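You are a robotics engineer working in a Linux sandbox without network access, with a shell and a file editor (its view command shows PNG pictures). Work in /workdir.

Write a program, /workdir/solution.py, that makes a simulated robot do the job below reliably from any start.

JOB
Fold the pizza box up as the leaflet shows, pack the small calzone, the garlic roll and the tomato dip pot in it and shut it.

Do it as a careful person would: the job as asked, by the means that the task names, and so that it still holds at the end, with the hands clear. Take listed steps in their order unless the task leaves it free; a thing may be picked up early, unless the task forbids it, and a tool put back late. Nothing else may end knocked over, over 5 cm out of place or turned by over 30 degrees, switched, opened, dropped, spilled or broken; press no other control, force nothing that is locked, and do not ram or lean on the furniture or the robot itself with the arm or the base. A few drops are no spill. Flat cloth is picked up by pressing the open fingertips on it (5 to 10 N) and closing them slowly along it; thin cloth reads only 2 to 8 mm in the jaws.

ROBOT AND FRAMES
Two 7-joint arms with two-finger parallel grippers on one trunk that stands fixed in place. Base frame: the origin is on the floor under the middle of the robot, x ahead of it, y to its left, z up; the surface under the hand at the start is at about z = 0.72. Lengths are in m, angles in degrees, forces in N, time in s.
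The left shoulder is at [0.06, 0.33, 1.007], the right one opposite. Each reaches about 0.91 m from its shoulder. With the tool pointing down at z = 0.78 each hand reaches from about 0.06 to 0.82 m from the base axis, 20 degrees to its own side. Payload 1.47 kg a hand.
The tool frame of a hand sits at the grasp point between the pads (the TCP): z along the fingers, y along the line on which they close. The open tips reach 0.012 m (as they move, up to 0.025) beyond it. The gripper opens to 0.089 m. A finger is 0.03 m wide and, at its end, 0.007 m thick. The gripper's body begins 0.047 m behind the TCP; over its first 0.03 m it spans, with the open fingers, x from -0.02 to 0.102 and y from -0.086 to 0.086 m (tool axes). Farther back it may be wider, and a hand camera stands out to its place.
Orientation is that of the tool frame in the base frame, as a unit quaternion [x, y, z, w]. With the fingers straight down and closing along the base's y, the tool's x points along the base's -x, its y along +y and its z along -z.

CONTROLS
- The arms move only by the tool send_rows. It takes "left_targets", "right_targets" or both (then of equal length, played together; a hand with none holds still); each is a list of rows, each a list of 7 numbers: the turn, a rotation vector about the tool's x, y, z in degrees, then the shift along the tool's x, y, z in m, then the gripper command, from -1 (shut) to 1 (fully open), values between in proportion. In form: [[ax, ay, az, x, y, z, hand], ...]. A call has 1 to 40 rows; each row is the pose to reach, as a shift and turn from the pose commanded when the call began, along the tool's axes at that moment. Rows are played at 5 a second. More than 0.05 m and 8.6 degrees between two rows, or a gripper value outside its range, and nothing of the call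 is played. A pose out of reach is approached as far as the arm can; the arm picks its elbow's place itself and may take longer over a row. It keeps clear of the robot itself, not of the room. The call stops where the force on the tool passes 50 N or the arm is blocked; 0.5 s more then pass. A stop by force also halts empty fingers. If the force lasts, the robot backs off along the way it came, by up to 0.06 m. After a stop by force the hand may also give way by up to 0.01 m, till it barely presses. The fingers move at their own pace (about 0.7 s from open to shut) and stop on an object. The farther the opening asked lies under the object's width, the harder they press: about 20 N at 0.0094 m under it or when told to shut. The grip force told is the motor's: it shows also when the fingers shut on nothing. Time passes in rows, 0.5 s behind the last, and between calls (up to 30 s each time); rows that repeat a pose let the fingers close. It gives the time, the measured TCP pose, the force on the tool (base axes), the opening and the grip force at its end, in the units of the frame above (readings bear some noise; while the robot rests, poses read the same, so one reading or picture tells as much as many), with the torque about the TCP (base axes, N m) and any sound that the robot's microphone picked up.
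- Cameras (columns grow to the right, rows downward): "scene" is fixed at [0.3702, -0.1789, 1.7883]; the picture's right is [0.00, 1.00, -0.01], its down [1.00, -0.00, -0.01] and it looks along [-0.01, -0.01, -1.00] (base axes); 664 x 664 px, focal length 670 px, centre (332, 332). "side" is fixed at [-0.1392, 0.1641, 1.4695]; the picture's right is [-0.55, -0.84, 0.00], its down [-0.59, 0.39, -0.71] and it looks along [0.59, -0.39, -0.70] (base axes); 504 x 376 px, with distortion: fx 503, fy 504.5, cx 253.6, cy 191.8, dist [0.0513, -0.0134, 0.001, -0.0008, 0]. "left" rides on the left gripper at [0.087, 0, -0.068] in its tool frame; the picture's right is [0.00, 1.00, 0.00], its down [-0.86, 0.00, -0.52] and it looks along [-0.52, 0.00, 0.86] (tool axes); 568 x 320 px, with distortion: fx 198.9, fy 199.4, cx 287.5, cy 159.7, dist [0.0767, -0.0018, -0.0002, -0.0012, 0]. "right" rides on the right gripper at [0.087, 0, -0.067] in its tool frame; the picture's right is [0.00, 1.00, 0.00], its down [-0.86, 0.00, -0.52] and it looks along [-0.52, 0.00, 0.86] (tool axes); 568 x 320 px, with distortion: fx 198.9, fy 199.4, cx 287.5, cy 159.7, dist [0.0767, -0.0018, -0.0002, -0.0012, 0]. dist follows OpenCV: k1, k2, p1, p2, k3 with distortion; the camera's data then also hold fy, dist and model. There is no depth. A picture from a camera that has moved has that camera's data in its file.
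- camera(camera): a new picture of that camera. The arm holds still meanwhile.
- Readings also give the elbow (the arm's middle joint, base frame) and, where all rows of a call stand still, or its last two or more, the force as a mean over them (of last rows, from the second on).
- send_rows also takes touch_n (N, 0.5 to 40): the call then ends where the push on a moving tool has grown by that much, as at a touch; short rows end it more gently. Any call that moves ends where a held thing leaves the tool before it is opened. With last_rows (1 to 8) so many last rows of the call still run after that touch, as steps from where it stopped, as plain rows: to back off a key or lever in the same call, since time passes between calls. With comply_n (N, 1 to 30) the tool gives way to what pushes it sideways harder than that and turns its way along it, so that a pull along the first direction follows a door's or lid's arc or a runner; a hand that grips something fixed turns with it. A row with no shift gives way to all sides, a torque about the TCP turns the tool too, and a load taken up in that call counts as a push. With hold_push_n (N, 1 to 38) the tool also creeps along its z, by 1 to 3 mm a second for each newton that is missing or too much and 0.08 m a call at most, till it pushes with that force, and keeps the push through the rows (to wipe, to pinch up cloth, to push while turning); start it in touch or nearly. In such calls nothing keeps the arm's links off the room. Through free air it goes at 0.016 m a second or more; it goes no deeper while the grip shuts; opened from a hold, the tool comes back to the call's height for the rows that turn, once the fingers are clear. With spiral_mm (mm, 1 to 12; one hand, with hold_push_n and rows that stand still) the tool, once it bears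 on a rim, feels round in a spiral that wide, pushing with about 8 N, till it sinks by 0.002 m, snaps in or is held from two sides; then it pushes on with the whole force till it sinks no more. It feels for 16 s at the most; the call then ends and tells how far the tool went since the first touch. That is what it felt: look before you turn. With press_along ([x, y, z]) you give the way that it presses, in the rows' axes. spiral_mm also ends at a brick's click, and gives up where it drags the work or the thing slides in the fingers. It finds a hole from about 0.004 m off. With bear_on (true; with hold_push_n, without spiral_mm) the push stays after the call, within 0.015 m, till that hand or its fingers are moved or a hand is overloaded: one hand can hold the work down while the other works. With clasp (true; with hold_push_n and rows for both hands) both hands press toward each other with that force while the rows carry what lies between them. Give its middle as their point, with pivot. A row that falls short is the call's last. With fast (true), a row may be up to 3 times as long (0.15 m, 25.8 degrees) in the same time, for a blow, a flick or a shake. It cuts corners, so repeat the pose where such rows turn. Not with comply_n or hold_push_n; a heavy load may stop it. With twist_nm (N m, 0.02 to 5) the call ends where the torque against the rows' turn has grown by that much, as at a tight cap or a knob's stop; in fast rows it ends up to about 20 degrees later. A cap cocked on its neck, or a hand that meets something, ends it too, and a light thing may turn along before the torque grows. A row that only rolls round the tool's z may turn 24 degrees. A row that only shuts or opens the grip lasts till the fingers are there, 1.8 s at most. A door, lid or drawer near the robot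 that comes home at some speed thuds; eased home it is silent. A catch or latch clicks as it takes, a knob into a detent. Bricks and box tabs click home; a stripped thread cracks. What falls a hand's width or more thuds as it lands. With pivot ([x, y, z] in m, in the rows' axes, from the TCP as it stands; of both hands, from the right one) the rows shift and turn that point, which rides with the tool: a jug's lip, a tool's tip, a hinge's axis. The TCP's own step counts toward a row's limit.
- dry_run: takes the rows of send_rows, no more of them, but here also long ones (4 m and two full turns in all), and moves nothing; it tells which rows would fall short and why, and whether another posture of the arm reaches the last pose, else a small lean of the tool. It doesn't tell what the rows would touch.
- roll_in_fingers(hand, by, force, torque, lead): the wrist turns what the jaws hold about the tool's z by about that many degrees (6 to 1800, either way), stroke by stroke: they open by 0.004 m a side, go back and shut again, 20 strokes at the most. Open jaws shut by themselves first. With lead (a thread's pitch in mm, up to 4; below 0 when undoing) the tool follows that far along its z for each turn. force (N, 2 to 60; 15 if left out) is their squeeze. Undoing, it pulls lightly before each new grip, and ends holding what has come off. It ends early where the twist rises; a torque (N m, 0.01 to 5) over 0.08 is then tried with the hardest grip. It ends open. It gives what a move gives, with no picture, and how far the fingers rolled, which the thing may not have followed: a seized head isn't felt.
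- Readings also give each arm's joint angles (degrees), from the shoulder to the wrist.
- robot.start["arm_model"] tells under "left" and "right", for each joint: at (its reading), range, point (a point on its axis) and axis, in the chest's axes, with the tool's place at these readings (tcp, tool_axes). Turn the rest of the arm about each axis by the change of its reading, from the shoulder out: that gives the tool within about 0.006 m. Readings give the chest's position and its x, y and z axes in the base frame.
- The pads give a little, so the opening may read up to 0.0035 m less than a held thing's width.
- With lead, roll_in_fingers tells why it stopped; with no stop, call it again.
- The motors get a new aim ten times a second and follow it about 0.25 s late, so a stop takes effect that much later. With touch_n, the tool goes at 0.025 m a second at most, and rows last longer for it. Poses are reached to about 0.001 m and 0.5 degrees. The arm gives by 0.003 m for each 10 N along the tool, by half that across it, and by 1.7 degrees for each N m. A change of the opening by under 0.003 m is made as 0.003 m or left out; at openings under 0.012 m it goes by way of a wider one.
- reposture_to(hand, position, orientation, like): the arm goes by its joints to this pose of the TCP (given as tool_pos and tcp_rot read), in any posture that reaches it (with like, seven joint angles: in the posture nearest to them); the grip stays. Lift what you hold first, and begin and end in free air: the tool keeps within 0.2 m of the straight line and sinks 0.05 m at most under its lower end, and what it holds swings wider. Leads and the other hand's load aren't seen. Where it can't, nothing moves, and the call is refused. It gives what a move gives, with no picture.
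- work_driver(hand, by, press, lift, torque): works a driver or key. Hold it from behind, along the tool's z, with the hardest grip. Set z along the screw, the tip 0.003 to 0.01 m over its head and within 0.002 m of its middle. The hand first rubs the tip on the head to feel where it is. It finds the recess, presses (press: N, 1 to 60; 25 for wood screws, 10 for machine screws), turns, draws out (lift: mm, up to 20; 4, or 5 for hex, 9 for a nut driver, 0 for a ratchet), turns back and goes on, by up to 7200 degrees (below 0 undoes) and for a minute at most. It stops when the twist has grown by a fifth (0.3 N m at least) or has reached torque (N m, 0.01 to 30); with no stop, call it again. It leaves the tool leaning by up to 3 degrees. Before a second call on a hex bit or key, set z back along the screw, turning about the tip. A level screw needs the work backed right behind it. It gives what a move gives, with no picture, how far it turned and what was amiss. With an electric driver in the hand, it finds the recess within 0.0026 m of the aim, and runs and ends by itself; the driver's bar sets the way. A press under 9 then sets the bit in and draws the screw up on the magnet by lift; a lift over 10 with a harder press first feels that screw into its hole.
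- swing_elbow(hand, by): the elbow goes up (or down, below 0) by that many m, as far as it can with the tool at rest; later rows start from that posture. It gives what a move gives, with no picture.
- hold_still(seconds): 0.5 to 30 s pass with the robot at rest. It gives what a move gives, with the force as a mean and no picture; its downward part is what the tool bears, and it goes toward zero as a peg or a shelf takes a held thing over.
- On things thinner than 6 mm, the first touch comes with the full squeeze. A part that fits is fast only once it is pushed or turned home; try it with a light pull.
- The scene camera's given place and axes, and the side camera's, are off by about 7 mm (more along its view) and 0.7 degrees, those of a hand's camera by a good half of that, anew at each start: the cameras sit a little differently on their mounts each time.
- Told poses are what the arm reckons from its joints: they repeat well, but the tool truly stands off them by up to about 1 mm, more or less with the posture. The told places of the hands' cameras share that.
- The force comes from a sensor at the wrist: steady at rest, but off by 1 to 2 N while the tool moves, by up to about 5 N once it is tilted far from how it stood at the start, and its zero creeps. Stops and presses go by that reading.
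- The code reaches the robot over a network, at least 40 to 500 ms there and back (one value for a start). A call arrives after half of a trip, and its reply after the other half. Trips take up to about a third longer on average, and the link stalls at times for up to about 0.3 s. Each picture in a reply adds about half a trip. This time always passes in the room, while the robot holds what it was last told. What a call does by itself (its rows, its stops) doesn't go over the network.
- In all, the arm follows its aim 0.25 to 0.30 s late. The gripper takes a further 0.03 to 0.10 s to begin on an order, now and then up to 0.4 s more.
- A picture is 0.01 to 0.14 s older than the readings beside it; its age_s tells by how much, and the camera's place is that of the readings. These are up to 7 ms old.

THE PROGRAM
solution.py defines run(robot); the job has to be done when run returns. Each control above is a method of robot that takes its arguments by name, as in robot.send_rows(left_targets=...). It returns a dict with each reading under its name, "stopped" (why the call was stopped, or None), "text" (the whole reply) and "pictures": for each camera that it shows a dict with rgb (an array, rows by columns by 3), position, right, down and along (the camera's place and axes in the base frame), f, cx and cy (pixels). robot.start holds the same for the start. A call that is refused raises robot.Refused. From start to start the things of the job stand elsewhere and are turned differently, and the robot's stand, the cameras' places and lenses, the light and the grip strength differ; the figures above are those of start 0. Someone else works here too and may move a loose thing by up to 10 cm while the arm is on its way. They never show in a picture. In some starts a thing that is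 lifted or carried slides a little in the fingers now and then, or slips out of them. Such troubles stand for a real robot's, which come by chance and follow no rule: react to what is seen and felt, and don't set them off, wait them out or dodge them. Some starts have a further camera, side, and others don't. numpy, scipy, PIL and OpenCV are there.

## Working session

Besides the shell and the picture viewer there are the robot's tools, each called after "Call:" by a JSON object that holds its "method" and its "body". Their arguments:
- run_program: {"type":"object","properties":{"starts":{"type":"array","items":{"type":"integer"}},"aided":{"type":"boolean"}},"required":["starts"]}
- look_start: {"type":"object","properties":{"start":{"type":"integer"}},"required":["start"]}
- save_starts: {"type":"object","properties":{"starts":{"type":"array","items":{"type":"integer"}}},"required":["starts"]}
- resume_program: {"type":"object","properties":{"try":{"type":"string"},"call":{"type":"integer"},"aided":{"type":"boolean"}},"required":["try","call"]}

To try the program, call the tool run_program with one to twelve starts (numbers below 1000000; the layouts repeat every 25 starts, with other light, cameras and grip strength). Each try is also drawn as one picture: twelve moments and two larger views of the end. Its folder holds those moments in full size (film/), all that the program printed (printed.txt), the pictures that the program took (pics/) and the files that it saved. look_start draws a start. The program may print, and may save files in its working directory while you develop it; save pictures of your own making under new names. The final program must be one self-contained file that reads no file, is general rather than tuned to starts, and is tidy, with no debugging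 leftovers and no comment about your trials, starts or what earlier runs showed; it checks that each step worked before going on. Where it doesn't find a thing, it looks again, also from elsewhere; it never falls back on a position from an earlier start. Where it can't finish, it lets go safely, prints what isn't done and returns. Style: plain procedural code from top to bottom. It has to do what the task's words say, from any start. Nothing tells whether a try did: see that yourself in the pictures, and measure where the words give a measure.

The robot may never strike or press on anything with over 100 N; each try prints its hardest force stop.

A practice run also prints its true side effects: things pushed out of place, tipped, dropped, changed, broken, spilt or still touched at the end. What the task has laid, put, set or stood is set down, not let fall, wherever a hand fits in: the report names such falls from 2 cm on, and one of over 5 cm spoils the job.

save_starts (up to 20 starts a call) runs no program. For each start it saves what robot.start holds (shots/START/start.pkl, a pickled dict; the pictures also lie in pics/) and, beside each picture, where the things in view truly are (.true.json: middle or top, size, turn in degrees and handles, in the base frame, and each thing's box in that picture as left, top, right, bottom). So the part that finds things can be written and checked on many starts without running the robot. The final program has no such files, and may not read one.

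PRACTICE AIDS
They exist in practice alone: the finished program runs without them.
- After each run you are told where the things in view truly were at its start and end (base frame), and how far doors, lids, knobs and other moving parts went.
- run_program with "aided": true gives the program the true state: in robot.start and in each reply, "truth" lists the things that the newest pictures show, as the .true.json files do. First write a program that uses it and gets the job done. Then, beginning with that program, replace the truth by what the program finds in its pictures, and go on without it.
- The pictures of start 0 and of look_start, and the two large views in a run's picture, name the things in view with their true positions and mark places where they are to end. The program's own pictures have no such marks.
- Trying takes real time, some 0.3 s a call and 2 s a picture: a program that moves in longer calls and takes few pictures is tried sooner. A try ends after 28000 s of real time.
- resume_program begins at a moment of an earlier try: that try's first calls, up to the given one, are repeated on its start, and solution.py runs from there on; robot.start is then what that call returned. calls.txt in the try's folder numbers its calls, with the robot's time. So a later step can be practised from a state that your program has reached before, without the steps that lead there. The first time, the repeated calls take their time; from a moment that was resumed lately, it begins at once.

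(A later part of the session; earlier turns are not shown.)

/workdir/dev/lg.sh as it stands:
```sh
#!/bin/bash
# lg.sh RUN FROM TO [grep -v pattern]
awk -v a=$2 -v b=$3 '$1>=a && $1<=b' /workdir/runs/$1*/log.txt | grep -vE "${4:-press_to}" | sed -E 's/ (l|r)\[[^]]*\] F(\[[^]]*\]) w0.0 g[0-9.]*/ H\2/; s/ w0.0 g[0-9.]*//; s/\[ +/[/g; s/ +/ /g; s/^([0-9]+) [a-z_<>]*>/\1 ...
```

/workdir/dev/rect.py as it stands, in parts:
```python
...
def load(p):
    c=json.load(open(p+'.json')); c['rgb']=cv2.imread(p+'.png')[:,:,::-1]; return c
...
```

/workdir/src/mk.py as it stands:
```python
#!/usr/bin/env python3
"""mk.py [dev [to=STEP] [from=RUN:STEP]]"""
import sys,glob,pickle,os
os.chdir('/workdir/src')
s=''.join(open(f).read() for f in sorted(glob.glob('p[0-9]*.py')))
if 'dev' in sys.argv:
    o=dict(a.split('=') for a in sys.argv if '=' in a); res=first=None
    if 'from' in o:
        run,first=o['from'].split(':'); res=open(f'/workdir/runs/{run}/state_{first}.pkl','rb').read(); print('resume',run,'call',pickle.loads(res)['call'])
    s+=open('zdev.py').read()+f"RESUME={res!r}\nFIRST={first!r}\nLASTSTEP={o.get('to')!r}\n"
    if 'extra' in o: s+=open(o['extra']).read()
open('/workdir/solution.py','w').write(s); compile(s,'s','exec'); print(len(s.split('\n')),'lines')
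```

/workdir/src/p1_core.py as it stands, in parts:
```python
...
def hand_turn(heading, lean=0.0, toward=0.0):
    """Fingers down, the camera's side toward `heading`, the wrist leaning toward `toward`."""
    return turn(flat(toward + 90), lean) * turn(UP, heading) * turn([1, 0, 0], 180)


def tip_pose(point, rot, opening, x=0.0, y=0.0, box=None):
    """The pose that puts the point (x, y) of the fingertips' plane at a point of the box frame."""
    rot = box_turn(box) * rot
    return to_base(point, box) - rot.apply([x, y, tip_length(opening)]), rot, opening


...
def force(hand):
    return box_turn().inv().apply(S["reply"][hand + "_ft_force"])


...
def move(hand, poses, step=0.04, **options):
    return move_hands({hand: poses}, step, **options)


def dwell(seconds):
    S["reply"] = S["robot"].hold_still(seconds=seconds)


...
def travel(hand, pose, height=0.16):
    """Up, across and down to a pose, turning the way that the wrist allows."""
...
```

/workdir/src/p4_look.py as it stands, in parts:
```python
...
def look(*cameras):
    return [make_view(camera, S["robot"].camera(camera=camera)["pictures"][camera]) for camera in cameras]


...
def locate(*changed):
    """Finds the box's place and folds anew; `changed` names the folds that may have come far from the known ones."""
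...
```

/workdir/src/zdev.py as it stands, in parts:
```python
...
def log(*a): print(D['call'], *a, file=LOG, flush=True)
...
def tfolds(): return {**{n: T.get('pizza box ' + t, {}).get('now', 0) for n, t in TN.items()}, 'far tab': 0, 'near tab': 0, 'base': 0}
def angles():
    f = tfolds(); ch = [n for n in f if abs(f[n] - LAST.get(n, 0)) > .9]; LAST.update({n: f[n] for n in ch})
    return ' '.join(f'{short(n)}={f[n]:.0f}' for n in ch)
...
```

View /workdir/runs/049_start0/film.png

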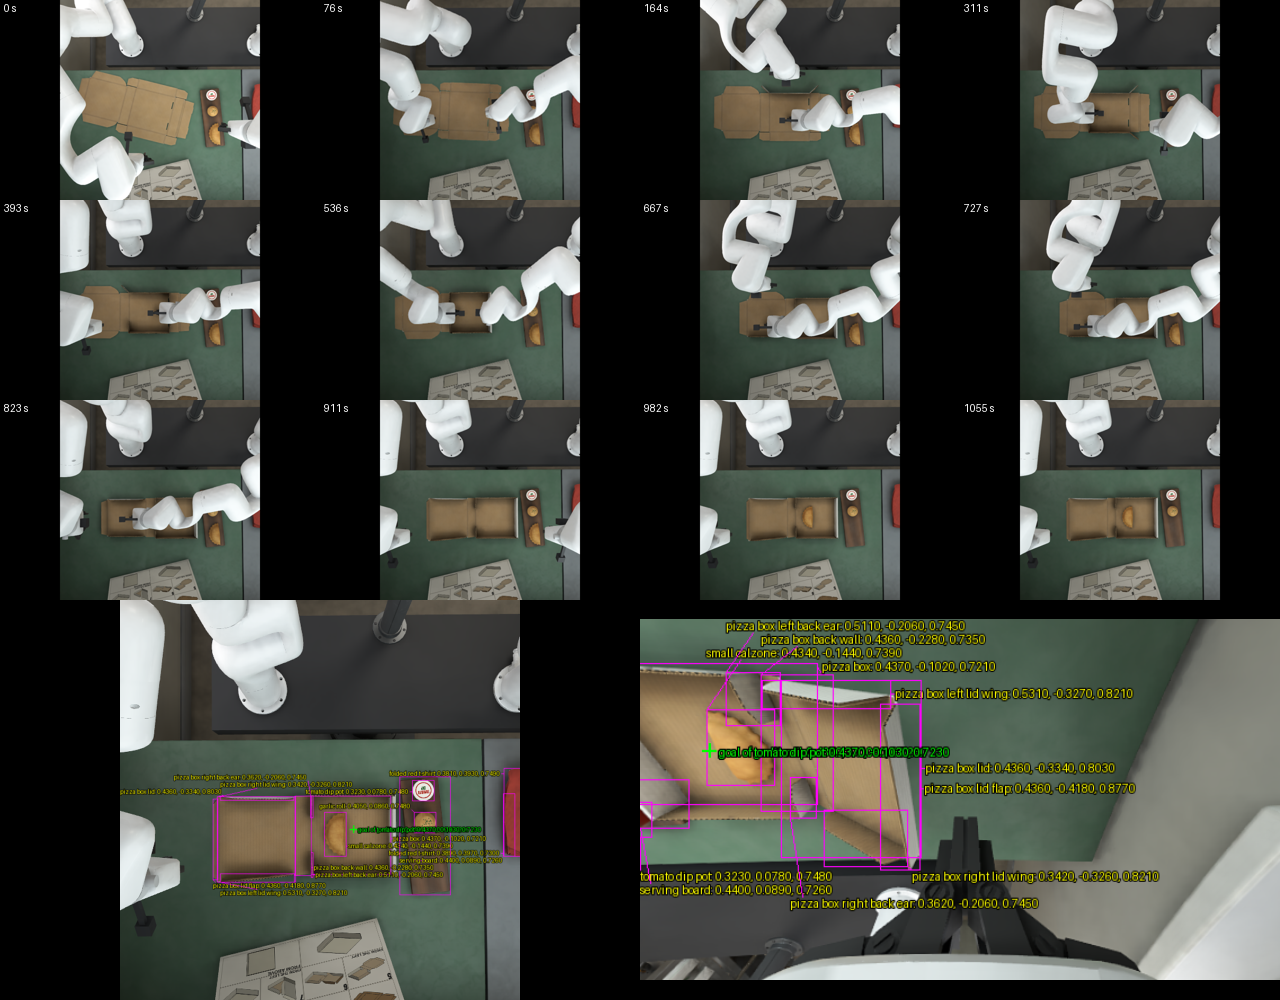

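```bash
cd /workdir; dev/lg.sh 049 440 500 "press_to|rise|travel" | cut -c1-130; dev/lg.sh 049 340 371 "press_to|rise|travel" | cut -c1-130 | tail -14;  dev/lg.sh 049 572 595 "press_to|rise" | cut -c1-150
```

```text
447 LOCATE [0.439 -0.105 -0.335] [0.8] err[0.6 -0.4 -0.2] top:81/77 inner:99/102 0.3s
448 feel_card H[1.7 0.7 26.5] r*[-124.1 -243.9 59.9] F[-0.2 0.3 1. ] w50.0 
449 feel_card H[1.6 0.7 26.5] r*[-124. -244.5 7.3] F[-0.1 0.7 0.7] w50.0 
450 feel_card H[1.6 1. 26.6] r*[-123.8 -244.4 4.6] F[-0. 1. 1.] w50.0 
451 feel_card H[1.7 0.7 26.7] r*[-124. -244.2 3.9] F[0.4 0.6 1.1] w50.0 
452 feel_card H[1.7 0.8 26.6] r*[-124. -244.2 3.9] F[0.1 0.6 1.3] w50.0 
453 feel_card H[1.6 0.8 26.7] r*[-124. -244.1 3.6] F[0. -0.1 3. ] w50.0 
454 feel_card H[1.5 0.9 26.7] r*[-124.1 -244.2 7.7] F[-0.3 0.5 0.7] w50.0 
455 catch_edge H[1.6 0.8 26.6] r*[-159.5 -243.9 8. ] F[-0.5 0.6 0.5] w50.0 
456 catch_edge H[1.5 0.9 26.8] r*[-159.8 -244.1 0.8] F[-0.1 -0. 1.9] w50.0 
457 catch_edge H[1.5 0.8 26.7] r*[-153.1 -243.9 1. ] F[-0.9 0.6 0.5] w50.0 
458 catch_edge H[1.8 0.7 26.7] r*[-152.8 -244.1 0.8] F[-5.9 -0. 3.5] w50.0 g0.4 
459 catch_edge H[1.7 0.5 26.3] r*[-152.9 -244.1 0.9] F[-7.5 0.4 1.7] w50.0 
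460 catch_edge H[1.7 0.7 26.5] r*[-152.9 -244.3 0.9] F[-10.2 0.5 3.7] w50.0 
461 catch_edge H[1.7 0.6 26.4] r*[-152.9 -244.3 0.9] F[-10. 0.3 3.6] w50.0 
462 catch_edge H[1.7 0.7 26.3] r*[-152.9 -244.1 1.1] F[-8.8 -0.1 0.2] w49.7 
463 catch_edge H[1.8 0.5 26.4] r*[-152.7 -245.7 3.3] F[-9.3 2.2 0.6] w49.1 nw=6
464 sweep_flap H[2.3 0.2 26. ] r*[-148.5 -245.4 14.1] F[-12.3 -0.1 -2.1] w49.7 nw=24
465 sweep_flap H[2.7 -0.5 25.8] r*[-141.6 -245. 23.8] F[-17.5 -0.6 6.9] w50.5 g1.2 nw=42
466 sweep_flap H[2.1 0.1 26.1] r*[-150.8 -244.5 26.4] F[-0.4 0.6 0.7] w50.0 nw=17
468 let_go l*[35.1 -253.1 14.3] F[-1.7 -0.1 0.3] 
477 LOCATE [0.437 -0.104 -0.1 ] [0.89] err[-0.7 -0.5 0.1] top:81/77 inner:99/102 nw:16/17 0.9s
482 LOCATE [0.438 -0.104 -0.145] [0.76] err[0.2 -0. -0. ] top:81/77 inner:99/102 0.4s
483 hold_down l*[34.8 -252.6 13.9] F[-1.8 -0. 0.4] 
484 hold_down l*[35.1 -252.9 10.5] F[-2.3 0.5 2.8] 
493 LOCATE [0.438 -0.104 -0.192] [0.8] err[0. 0.1 -0.1] top:81/77 inner:99/102 0.3s
494 sweep_flap H[2.3 1.4 27.5] r*[-165.9 -246.6 8.1] F[-0.5 -0.2 0.7] w50.0 
495 sweep_flap H[2.8 1. 27. ] r*[-146.7 -244.9 16.9] F[-8.8 0.1 1.4] w50.0 nw=31
496 sweep_flap H[3.1 0.7 26.8] r*[-140.3 -244.9 24. ] F[-14.6 -0.6 5.8] w50.0 g0.8 nw=45
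497 sweep_flap H[3.1 0.6 26.6] r*[-87.3 -244.5 11.6] F[-5.1 -0.5 4.7] w50.0 g0.6 nw=161
498 sweep_flap H[2.8 0.6 27. ] r*[-85.7 -244.5 10. ] F[-4.4 1.9 5.2] w50.0 nw=165
499 sweep_flap H[3. 0.6 26.9] r[-85.5 -244.6 9.9] F[-4.3 1.6 4.9] w50.0 g1.0 
500 sweep_flap H[2.9 0.9 26.8] r[-85.5 -244.6 9.9] F[-4.2 1.7 4.9] w50.0 g0.7 
350 roll_inner_wall l*[-2.6 70.6 11.8] F[2.2 -18.5 0.9] H[-2.5 6. 37.6] inner=64
351 roll_inner_wall l*[-3.2 71.7 12.7] F[2.2 -20.1 0. ] H[-2.1 7.1 37.3] top=94 inner=66
352 roll_inner_wall l*[-4. 74.1 13.2] F[0.9 -20.6 1.8] H[-1.7 9.6 37.9] top=93 inner=68
353 roll_inner_wall l*[-4.2 77.3 14. ] F[-0.2 -18.8 4. ] H[-1.4 10.4 37.2] front=89 top=86 inner=77
354 roll_inner_wall l*[-4.3 79.4 13.9] F[1. -21.7 2.6] H[-1.2 10.7 37.4] top=82 inner=85
355 roll_inner_wall l*[-4.3 81.5 14.1] F[-0.3 -21.9 2.8] H[-1.3 11.7 37.3] top=77 inner=92
356 roll_inner_wall l*[-4.2 84.9 14.5] F[-0.7 -21. 3.6] H[-0.6 12.7 36.9] top=72 inner=101
357 roll_inner_wall l*[-4.5 88.1 14.3] F[-0. -22.3 2.5] H[-0.9 12.7 37.4] front=90 top=70 inner=108
358 roll_inner_wall l*[-4.6 88.7 14.2] F[1.1 -26.6 2. ] H[-0.8 13.5 37.2] 
359 roll_inner_wall H[1.1 -25.1 2.8] r[-0.5 -50.7 10.2] F[-0.1 14.5 36.7] 
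360 roll_inner_wall l*[-0.8 62.9 4.1] F[0.1 0.5 0.3] r*[-0.2 -53.5 10.2] F[-0.9 9.8 30. ] w0.0 g14.1 inner=109
362 let_go r*[0. -56.9 13.6] F[-0.4 0.5 0.7] 
370 LOCATE [0.409 -0.239 -0. ] [0.93] err[-0. 0.1 -0. ] front:90/90 top:80/70 inner:99/109 2.3s
371 ===== fold_lid_edges
572 LOCATE [0.436 -0.103 -0.077] [0.87] err[-1.3 -0. 0.1] top:81/77 inner:99/102 0.3s
573 lift_lid H[-2.6 -0.2 21.3] r*[-0.1 -354.1 72.9] F[-0.1 0.3 0.9] w70.5 
574 lift_lid H[-3. 0.4 22.3] r*[-0. -354.6 23.3] F[-0.1 0.3 0.5] w70.5 
575 lift_lid H[-2.3 -0.6 21. ] r*[1.2 -353.7 20.3] F[-1.4 2.6 8.7] w3.2 g17.5 flap=101
576 lift_lid H[-2.3 -0.5 21.2] r*[-0.2 -245.9 204.5] F[1.3 0.9 -0.2] w3.2 g17.1 lid=14 flap=102
577 lift_lid H[-2.5 -0.4 21.4] 
578 lift_lid H[-2.4 -0. 21.4] r*[-0.3 -341.2 82.3] F[-0.2 0.8 0.5] w69.9 lid=-2 flap=60
579 lift_lid H[-2.4 -0.3 21.4] r*[-0. -318.2 126.5] F[0.4 0.8 0.7] w69.9 
581 travel H[-2.2 -0.2 21.3] j[16 32 30 125 51 10 -102] r*[0.2 -403.6 88.2] F[-0.3 0.4 0.8] w50.0 j[-6 3 -19 139 1 39 64] 
582 push_back_wall_up H[-2.6 0.2 21.7] r*[-0.3 -403.1 7.9] F[-0.4 0.8 0.4] w50.0 
583 push_back_wall_up H[-2.4 0.1 21.1] r*[1.3 -169.5 124. ] F[-1. -2.5 4.9] w50.0 lid=10
584 push_back_wall_up H[-2.2 0.1 21.1] r*[1. -117.2 57.7] F[0.2 -3.4 2. ] w50.5 g0.4 back=90 lid=5 fbe=90 nbe=90
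585 push_back_wall_up H[-2.3 0.3 21.5] 
586 push_back_wall_up H[-2.3 0.1 21.7] r*[0.2 -334.9 100.2] F[-0.1 0.3 0.7] w50.0 lid=0
587 let_go l*[0.9 32.5 14.7] F[-1.3 0.1 0.2] 
590 travel l*[40.2 219.6 200. ] F[0.5 1.2 0.4] j[18 1 9 120 0 59 27] back=44
592 travel r*[40.1 -379.6 259.6] F[-0.4 0.5 0.7] j[20 -8 -38 118 -5 69 -16] 
595 LOCATE [0.436 -0.102 -0.011] [0.89] err[-0.8 4.5 -0. ] top:81/77 inner:99/102 back:33/44 1.1s
595 ===== pack_food
```

```bash
cd /workdir; grep -n "heard" runs/04[89]_start0/log.txt | cut -c1-200; grep -E "top=|inner=" runs/049_start0/log.txt | awk '$1>355' | cut -c1-40,100-200; grep -l "click" runs/0*/printed.txt; grep -B6 -A6 click runs/030_start0/printed.txt | cut -c1-170; grep -c . runs/049_start0/calls.txt; sed -n '357,363p' runs/049_start0/calls.txt
```

```text
runs/048_start0/log.txt:283:342    ! heard: click, click
356 lock_front_wall>roll_inner_wall  l*[.6  10. ] F[-0.6 12.7 36.9] w0.0 g13.7 top=72 inner=101
357 lock_front_wall>roll_inner_wall  l*[.5  10. ] F[-0.9 12.7 37.4] w0.0 g13.6 front=90 top=70 inner=108
360 lock_front_wall>roll_inner_wall  l*[0.2] F[-0.9  9.8 30. ] w0.0 g14.1 inner=109
379 bring_box>drag_tray  l*[  0.1 104.  
395 hold_down>press_to  l*[ -34.8 -253.7
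404 catch_edge>feel_card  l[ -35.3 -253.4.9] F[-0.7  0.4  0.7] w50.0 inner=102
428 let_go>rise  l*[ -35.8 -251.7   98.3
runs/030_start0/printed.txt
push [-4. 90. 14.] F[  1.1 -26.4   1.8] w0.0 frontwall=90 innerwall=108
push [-5. 92. 14.] F[  0.6 -27.7   1.7] w0.0 
push [-5. 94. 14.] F[  0.6 -30.4   0.3] w0.0 
push [-5. 97. 14.] F[ -0.5 -28.6   2.3] w0.0 walltop=70
hold [ -2. -49.  10.] F[-0.1 18.7 34.2] w0.0 
hold [-5. 98. 14.] F[  0.4 -29.1   1.2] w0.0 
   ! heard: click, click
open [ 0. 59. 84.] F[-0.2  0.2  0.3] w0.0 innerwall=98 walltop=81
box [ 0.388 -0.237 -0.417] 
729
357 536.5 s send_rows
358 537.5 s send_rows
359 540.1 s hold_still
360 543.1 s send_rows
361 544.3 s send_rows
362 545.7 s send_rows
363 546.9 s send_rows
```

```bash
cd /workdir; dev/lg.sh 048 326 350 "press_to|rise" | cut -c1-170; python3 - <<'E'
import pickle,glob
for r in ('048','049'):
  for f in sorted(glob.glob(f'/workdir/runs/{r}_start0/L*.pkl')):
    d=pickle.load(open(f,'rb')); F=d.get('folds')
    if F and F['top']>50: print(r,f[-8:-4],F['front'],F['top'],F['inner'],end=' | ')
  print()
print(d['T']['pizza box inner wall'],d['T']['pizza box wall top'],d['T']['pizza box front wall'],d['T']['pizza box'],sep='\n')
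E
```

```text
326 slide_blank l*[0 131 5] F[0.1 0.5 0. ] r*[0 -220 4] F[-0.2 0.3 0.8] w0.0 g14.8 
327 slide_blank l*[5 223 0] F[-1.2 -5.8 11.1] r*[5 -121 3] F[0.1 -3.1 10.3] w0.0 g14.1 
328 slide_blank l*[3 230 63] F[0.1 0.6 0.2] r*[2 -120 70] F[-0.7 0.3 0.1] w0.0 g15.2 
330 travel l*[40 221 200] F[0.3 0.5 0.2] j[33 2 1 119 0 60 34] 
332 travel r*[40 -220 200] F[-0.2 0.6 0.5] j[19 -15 -24 135 -7 59 0] 
335 LOCATE [0.416 -0.166 -0.531] [0.91] err[0.1 0.3 -0. ] top:120/80 inner:56/99 ffe:102/90 nfe:86/90 0.5s
336 travel l*[0 130 70] F[0.3 0.5 0.3] j[40 20 6 118 -3 42 47] 
337 travel r*[0 -220 70] F[-0.4 0.2 0.3] j[18 -5 -27 151 -5 34 -4] 
340 LOCATE [0.417 -0.166 -0.738] [0.7, 0.7] err[1. 0.6 -0.2] top:119/80 inner:57/99 ffe:99/90 nfe:86/90 3.0s
341 slide_blank l*[0 130 5] F[-0. 0.7 0.2] r*[0 -221 5] F[-0.7 0.4 0.1] w0.0 g15.5 
342 slide_blank l*[-9 199 0] F[0.1 -6.5 9.8] r*[-3 -146 3] F[0.3 -4.3 10.5] w0.0 g14.4 
342 ! heard: click, click
343 slide_blank l*[-11 206 64] F[-0. 0.5 0.2] r*[-5 -145 70] F[-0.2 0.3 0.6] w0.0 g15.2 
345 travel l*[40 220 200] F[0.2 0.6 0.2] j[27 -3 2 124 0 59 28] 
347 travel r*[40 -220 200] F[-0.3 -0. 0.3] j[23 -15 -21 136 -6 58 6] 
350 LOCATE [0.421 -0.117 -1.13 ] [0.84] err[0.4 0.2 0.1] top:120/80 inner:57/99 ffe:102/90 nfe:85/90 0.5s
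048 0320 89.5 80.4 98.6 | 048 0325 89.5 80.4 98.6 | 048 0335 89.5 80.4 98.6 | 048 0340 89.5 80.4 98.6 | 048 0350 89.5 80.4 98.6 | 048 0355 89.5 80.4 98.6 | 048 0365 89.5 80.5 98.6 | 048 0370 89.5 80.5 98.6 | 048 0380 89.5 80.5 98.6 | 048 0384 89.5 80.5 98.6 | 048 0394 89.5 80.4 98.6 | 048 0399 89.5 80.4 98.6 | 048 0408 89.5 80.4 98.6 | 048 0428 89.5 80.4 98.6 | 048 0437 89.5 80.5 98.6 | 048 0447 89.5 80.7 98.3 | 048 0452 89.5 80.7 98.3 | 048 0465 89.5 80.7 98.3 | 048 0485 89.5 80.7 98.3 | 
049 0370 89.8 69.5 109.0 | 049 0375 89.8 69.5 109.0 | 049 0385 89.6 74.6 104.2 | 049 0390 89.6 74.6 104.2 | 049 0400 89.6 74.6 102.8 | 049 0426 89.6 74.6 101.9 | 049 0436 89.6 77.1 101.9 | 049 0447 89.6 77.1 101.9 | 049 0477 89.6 77.1 101.8 | 049 0482 89.6 77.1 101.8 | 049 0493 89.6 77.1 101.8 | 049 0506 89.6 77.1 101.8 | 049 0516 89.6 77.1 101.8 | 049 0526 89.6 77.2 101.8 | 049 0552 89.6 77.2 101.7 | 049 0562 89.6 77.2 101.7 | 049 0572 89.6 77.2 101.7 | 049 0595 89.6 77.3 101.7 | 049 0614 89.6 77.3 101.7 | 049 0632 89.6 77.3 101.7 | 049 0636 89.6 77.3 101.7 | 049 0658 89.6 77.3 101.7 | 049 0680 89.6 77.3 101.7 | 049 0703 89.6 77.3 101.7 | 049 0725 89.6 77.3 101.7 | 
{'name': 'pizza box inner wall', 'centre': [0.437, -0.002, 0.747], 'handles': [[0.437, -0.002, 0.732]], 'moves': 'turns', 'axis': [1.0, 0.0, 0.0], 'pivot': [0.437, -0.001, 0.771], 'now': 101.7, 'shut_open': [90.0, 0.0]}
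{'name': 'pizza box wall top', 'centre': [0.437, 0.002, 0.77], 'moves': 'turns', 'axis': [1.0, 0.0, 0.0], 'pivot': [0.437, 0.005, 0.77], 'now': 77.3, 'shut_open': [90.0, 0.0]}
{'name': 'pizza box front wall', 'centre': [0.437, 0.005, 0.746], 'moves': 'turns', 'axis': [1.0, 0.0, 0.0], 'pivot': [0.437, 0.005, 0.721], 'now': 89.6, 'shut_open': [90.0, 0.0]}
{'name': 'pizza box', 'centre': [0.437, -0.102, 0.721], 'size': [0.203, 0.213, 0.003], 'yaw': 180.0, 'tilt': 0, 'foot_top_z': [0.72, 0.723]}
```

```bash
cd /workdir/src; cat > /tmp/x.py <<'E'
def fold_lid_edges():
    def at(z): return tip_pose([0, 0.1025, z], hand_turn(-90), 0.06)
    travel('left', at(0.07)); locate()
    move('left', [at(0.057)]*2, 0.01)
    for z in np.arange(0.054, 0.036, -0.002):
        move('left', [at(z)]*3); look('left'); log(angles(), tfolds()['top'], tfolds()['inner'])
        if force('left')[2] > 30: break
    dwell(4)
    move('left', [at(0.07)]*2, 0.004); look('left'); log(tfolds()['top'], tfolds()['inner'])
    dwell(10); look('left', 'scene'); log(tfolds()['top'], tfolds()['inner'])
STEPS=[(fold_lid_edges,'x')]
E
./mk.py dev from=049_start0:fold_lid_edges extra=/tmp/x.py
```

```text
resume 049_start0 call 371
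1390 lines
```

Call:
{"method": "resume_program", "body": {"try": "049_start0", "call": 371, "aided": true}}

```text
start 0: the program ran to its end; ended at 600 s after 30 calls; force stops 2, the hardest at 50 N; side effects: none; picture: runs/050_start0/film.png
truly, at the start (base frame, m): pizza box middle [0.404, -0.229, 0.721], turned 166.0 degrees; small calzone middle [0.524, 0.097, 0.748], turned -84.0 degrees; pizza box inside top [0.404, -0.231, 0.723], turned 166.0 degrees; garlic roll middle [0.405, 0.086, 0.748], turned 96.0 degrees; tomato dip pot middle [0.323, 0.078, 0.748], turned -84.0 degrees; pizza box left side middle [0.526, -0.26, 0.721], turned to 0.0 degrees (shut 90.0, open 0.0); serving board middle [0.44, 0.089, 0.726], turned -84.0 degrees; box leaflet middle [0.797, -0.219, 0.853], turned -76.0 degrees; pizza box left back ear middle [0.494, -0.387, 0.721], turned to 0.0 degrees (shut 90.0, open 0.0); pizza box left front ear middle [0.559, -0.132, 0.721], turned to -0.0 degrees (shut 90.0, open 0.0); pizza box inner wall middle [0.45, -0.05, 0.721], turned to 0.0 degrees (shut 90.0, open 0.0); pizza box back wall middle [0.372, -0.356, 0.721], turned to 0.0 degrees (shut 90.0, open 0.0); pizza box wall top middle [0.444, -0.076, 0.721], turned to -0.0 degrees (shut 90.0, open 0.0); pizza box front wall middle [0.437, -0.103, 0.721], turned to -0.0 degrees (shut 90.0, open 0.0); pizza box right front ear middle [0.316, -0.07, 0.721], turned to -0.0 degrees (shut 90.0, open 0.0); pizza box left lid wing middle [0.453, -0.51, 0.721], turned to 0.0 degrees (shut 90.0, open 0.0)
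truly, at the end (base frame, m): pizza box middle [0.409, -0.239, 0.721], turned 180.0 degrees; small calzone middle [0.524, 0.097, 0.748], turned -84.0 degrees; pizza box inside top [0.409, -0.241, 0.723], turned 180.0 degrees; garlic roll middle [0.405, 0.086, 0.748], turned 96.0 degrees; tomato dip pot middle [0.323, 0.078, 0.748], turned -84.0 degrees; pizza box wall top middle [0.41, -0.136, 0.771], turned to 70.1 degrees (shut 90.0, open 0.0); pizza box inner wall middle [0.41, -0.14, 0.748], turned to 107.6 degrees (shut 90.0, open 0.0); pizza box front wall middle [0.41, -0.132, 0.746], turned to 89.7 degrees (shut 90.0, open 0.0); pizza box right front ear middle [0.337, -0.136, 0.745], turned to 89.6 degrees (shut 90.0, open 0.0); pizza box left front ear middle [0.482, -0.136, 0.746], turned to 89.6 degrees (shut 90.0, open 0.0); pizza box right side middle [0.308, -0.239, 0.746], turned to 90.1 degrees (shut 90.0, open 0.0); pizza box left side middle [0.511, -0.239, 0.746], turned to 90.0 degrees (shut 90.0, open 0.0); pizza box lid middle [0.409, -0.495, 0.722], turned to -0.0 degrees (shut 90.0, open 0.0); pizza box left back ear middle [0.484, -0.343, 0.745], turned to 88.6 degrees (shut 90.0, open 0.0); pizza box right back ear middle [0.335, -0.343, 0.745], turned to 87.8 degrees (shut 90.0, open 0.0); pizza box left lid wing middle [0.525, -0.499, 0.722], turned to 0.2 degrees (shut 90.0, open 0.0)
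truly, parts that move: pizza box left side turns from 90 (shut) to 0 (open) degrees: 0 at the start, 0 to 157.8 on the way, 90 at the end; pizza box left back ear turns from 90 (shut) to 0 (open) degrees: 0 at the start, -68.8 to 151.8 on the way, 88.6 at the end; pizza box left front ear turns from 90 (shut) to 0 (open) degrees: -0 at the start, -68.9 to 148.1 on the way, 89.6 at the end; pizza box inner wall turns from 90 (shut) to 0 (open) degrees: 0 at the start, -0.1 to 109.1 on the way, 107.6 at the end; pizza box back wall turns from 90 (shut) to 0 (open) degrees: 0 at the start, 0 to 0.5 on the way, 0 at the end; pizza box wall top turns from 90 (shut) to 0 (open) degrees: -0 at the start, -0 to 97.9 on the way, 70.1 at the end; pizza box front wall turns from 90 (shut) to 0 (open) degrees: -0 at the start, -0 to 90.5 on the way, 89.7 at the end; pizza box right front ear turns from 90 (shut) to 0 (open) degrees: -0 at the start, -77.4 to 151.4 on the way, 89.6 at the end
371 _lid_edges [ 0.41 -0.24  0.  ] e[0.  0.2 0. ] el0.39 
The box is folded, packed and shut.
```

```bash
cd /workdir; dev/lg.sh 050 0 1000
```

```text
371 ===== fold_lid_edges
372 travel l*[-0.1 102.4 69.8] F[0.2 0.5 0.4] w60.5 j[34 34 22 99 -16 50 -27] front=90 top=70 inner=109 fw=90 ffe=90 fbe=89 nw=90 nfe=90 nbe=88
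375 LOCATE [0.409 -0.239 0.004] [0.9] err[0. -0.2 -0. ] top:81/70 inner:99/109 0.5s
376 fold_lid_edges l*[-0.2 102.2 57.3] F[0.1 0.5 0.2] w60.5 
377 fold_lid_edges l*[-0.3 102.3 54.1] F[-0.1 0.4 0.1] w60.5 
378 69.5 109.0
379 fold_lid_edges l*[-0.2 102. 52.9] F[0.1 0.4 2.4] w60.5 g0.5 
380 69.6 108.9
381 fold_lid_edges l*[-0.2 102. 52.7] F[-0.3 0.5 5.2] w60.5 g0.4 
382 69.7 108.7
383 fold_lid_edges l*[0.1 102. 52.6] F[-1. 2. 8.4] w61.3 g1.9 
384 69.7 108.6
385 fold_lid_edges l*[0.3 101.9 52.6] F[-1.8 3.1 10.4] w61.6 g3.0 
386 69.8 108.5
387 fold_lid_edges l*[0.6 101.9 52.3] F[-2.5 4.5 14. ] w62.4 g4.1 
388 69.8 108.4
389 fold_lid_edges l*[0.5 101.7 52.5] F[-2.9 5.8 17.2] w63.7 g6.0 
390 69.8 108.4
391 fold_lid_edges l*[0.8 101.2 52.4] F[-3.8 6.5 19.1] w64.0 g6.3 
392 69.1 109.0
393 fold_lid_edges l*[0.7 101. 52. ] F[-4.1 8.5 22.6] w64.8 g8.6 
394 69.1 108.9
395 fold_lid_edges l[0.7 100.9 52. ] F[-4. 7.1 22.3] w64.8 g8.7 
396 fold_lid_edges l*[0.3 102.2 62. ] F[0.3 0.6 0.3] w60.5 inner=108
396 ! stopped in row 7 (left hand): the held thing left the tool; the commanded pose is now the measured one
397 fold_lid_edges l*[0.2 102.5 70.1] F[0.2 0.5 0. ] w60.5 
398 70.1 107.6
399 fold_lid_edges 
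401 70.1 107.6
```

```bash
cd /workdir; wc -l src/*.py
```

```text
   12 src/mk.py
  210 src/p1_core.py
   77 src/p2_model.py
  221 src/p3_vis.py
   85 src/p4_look.py
  396 src/p5_fold.py
  167 src/p6_food.py
   63 src/p7_shut.py
   54 src/p8_run.py
  102 src/zdev.py
 1387 total
```

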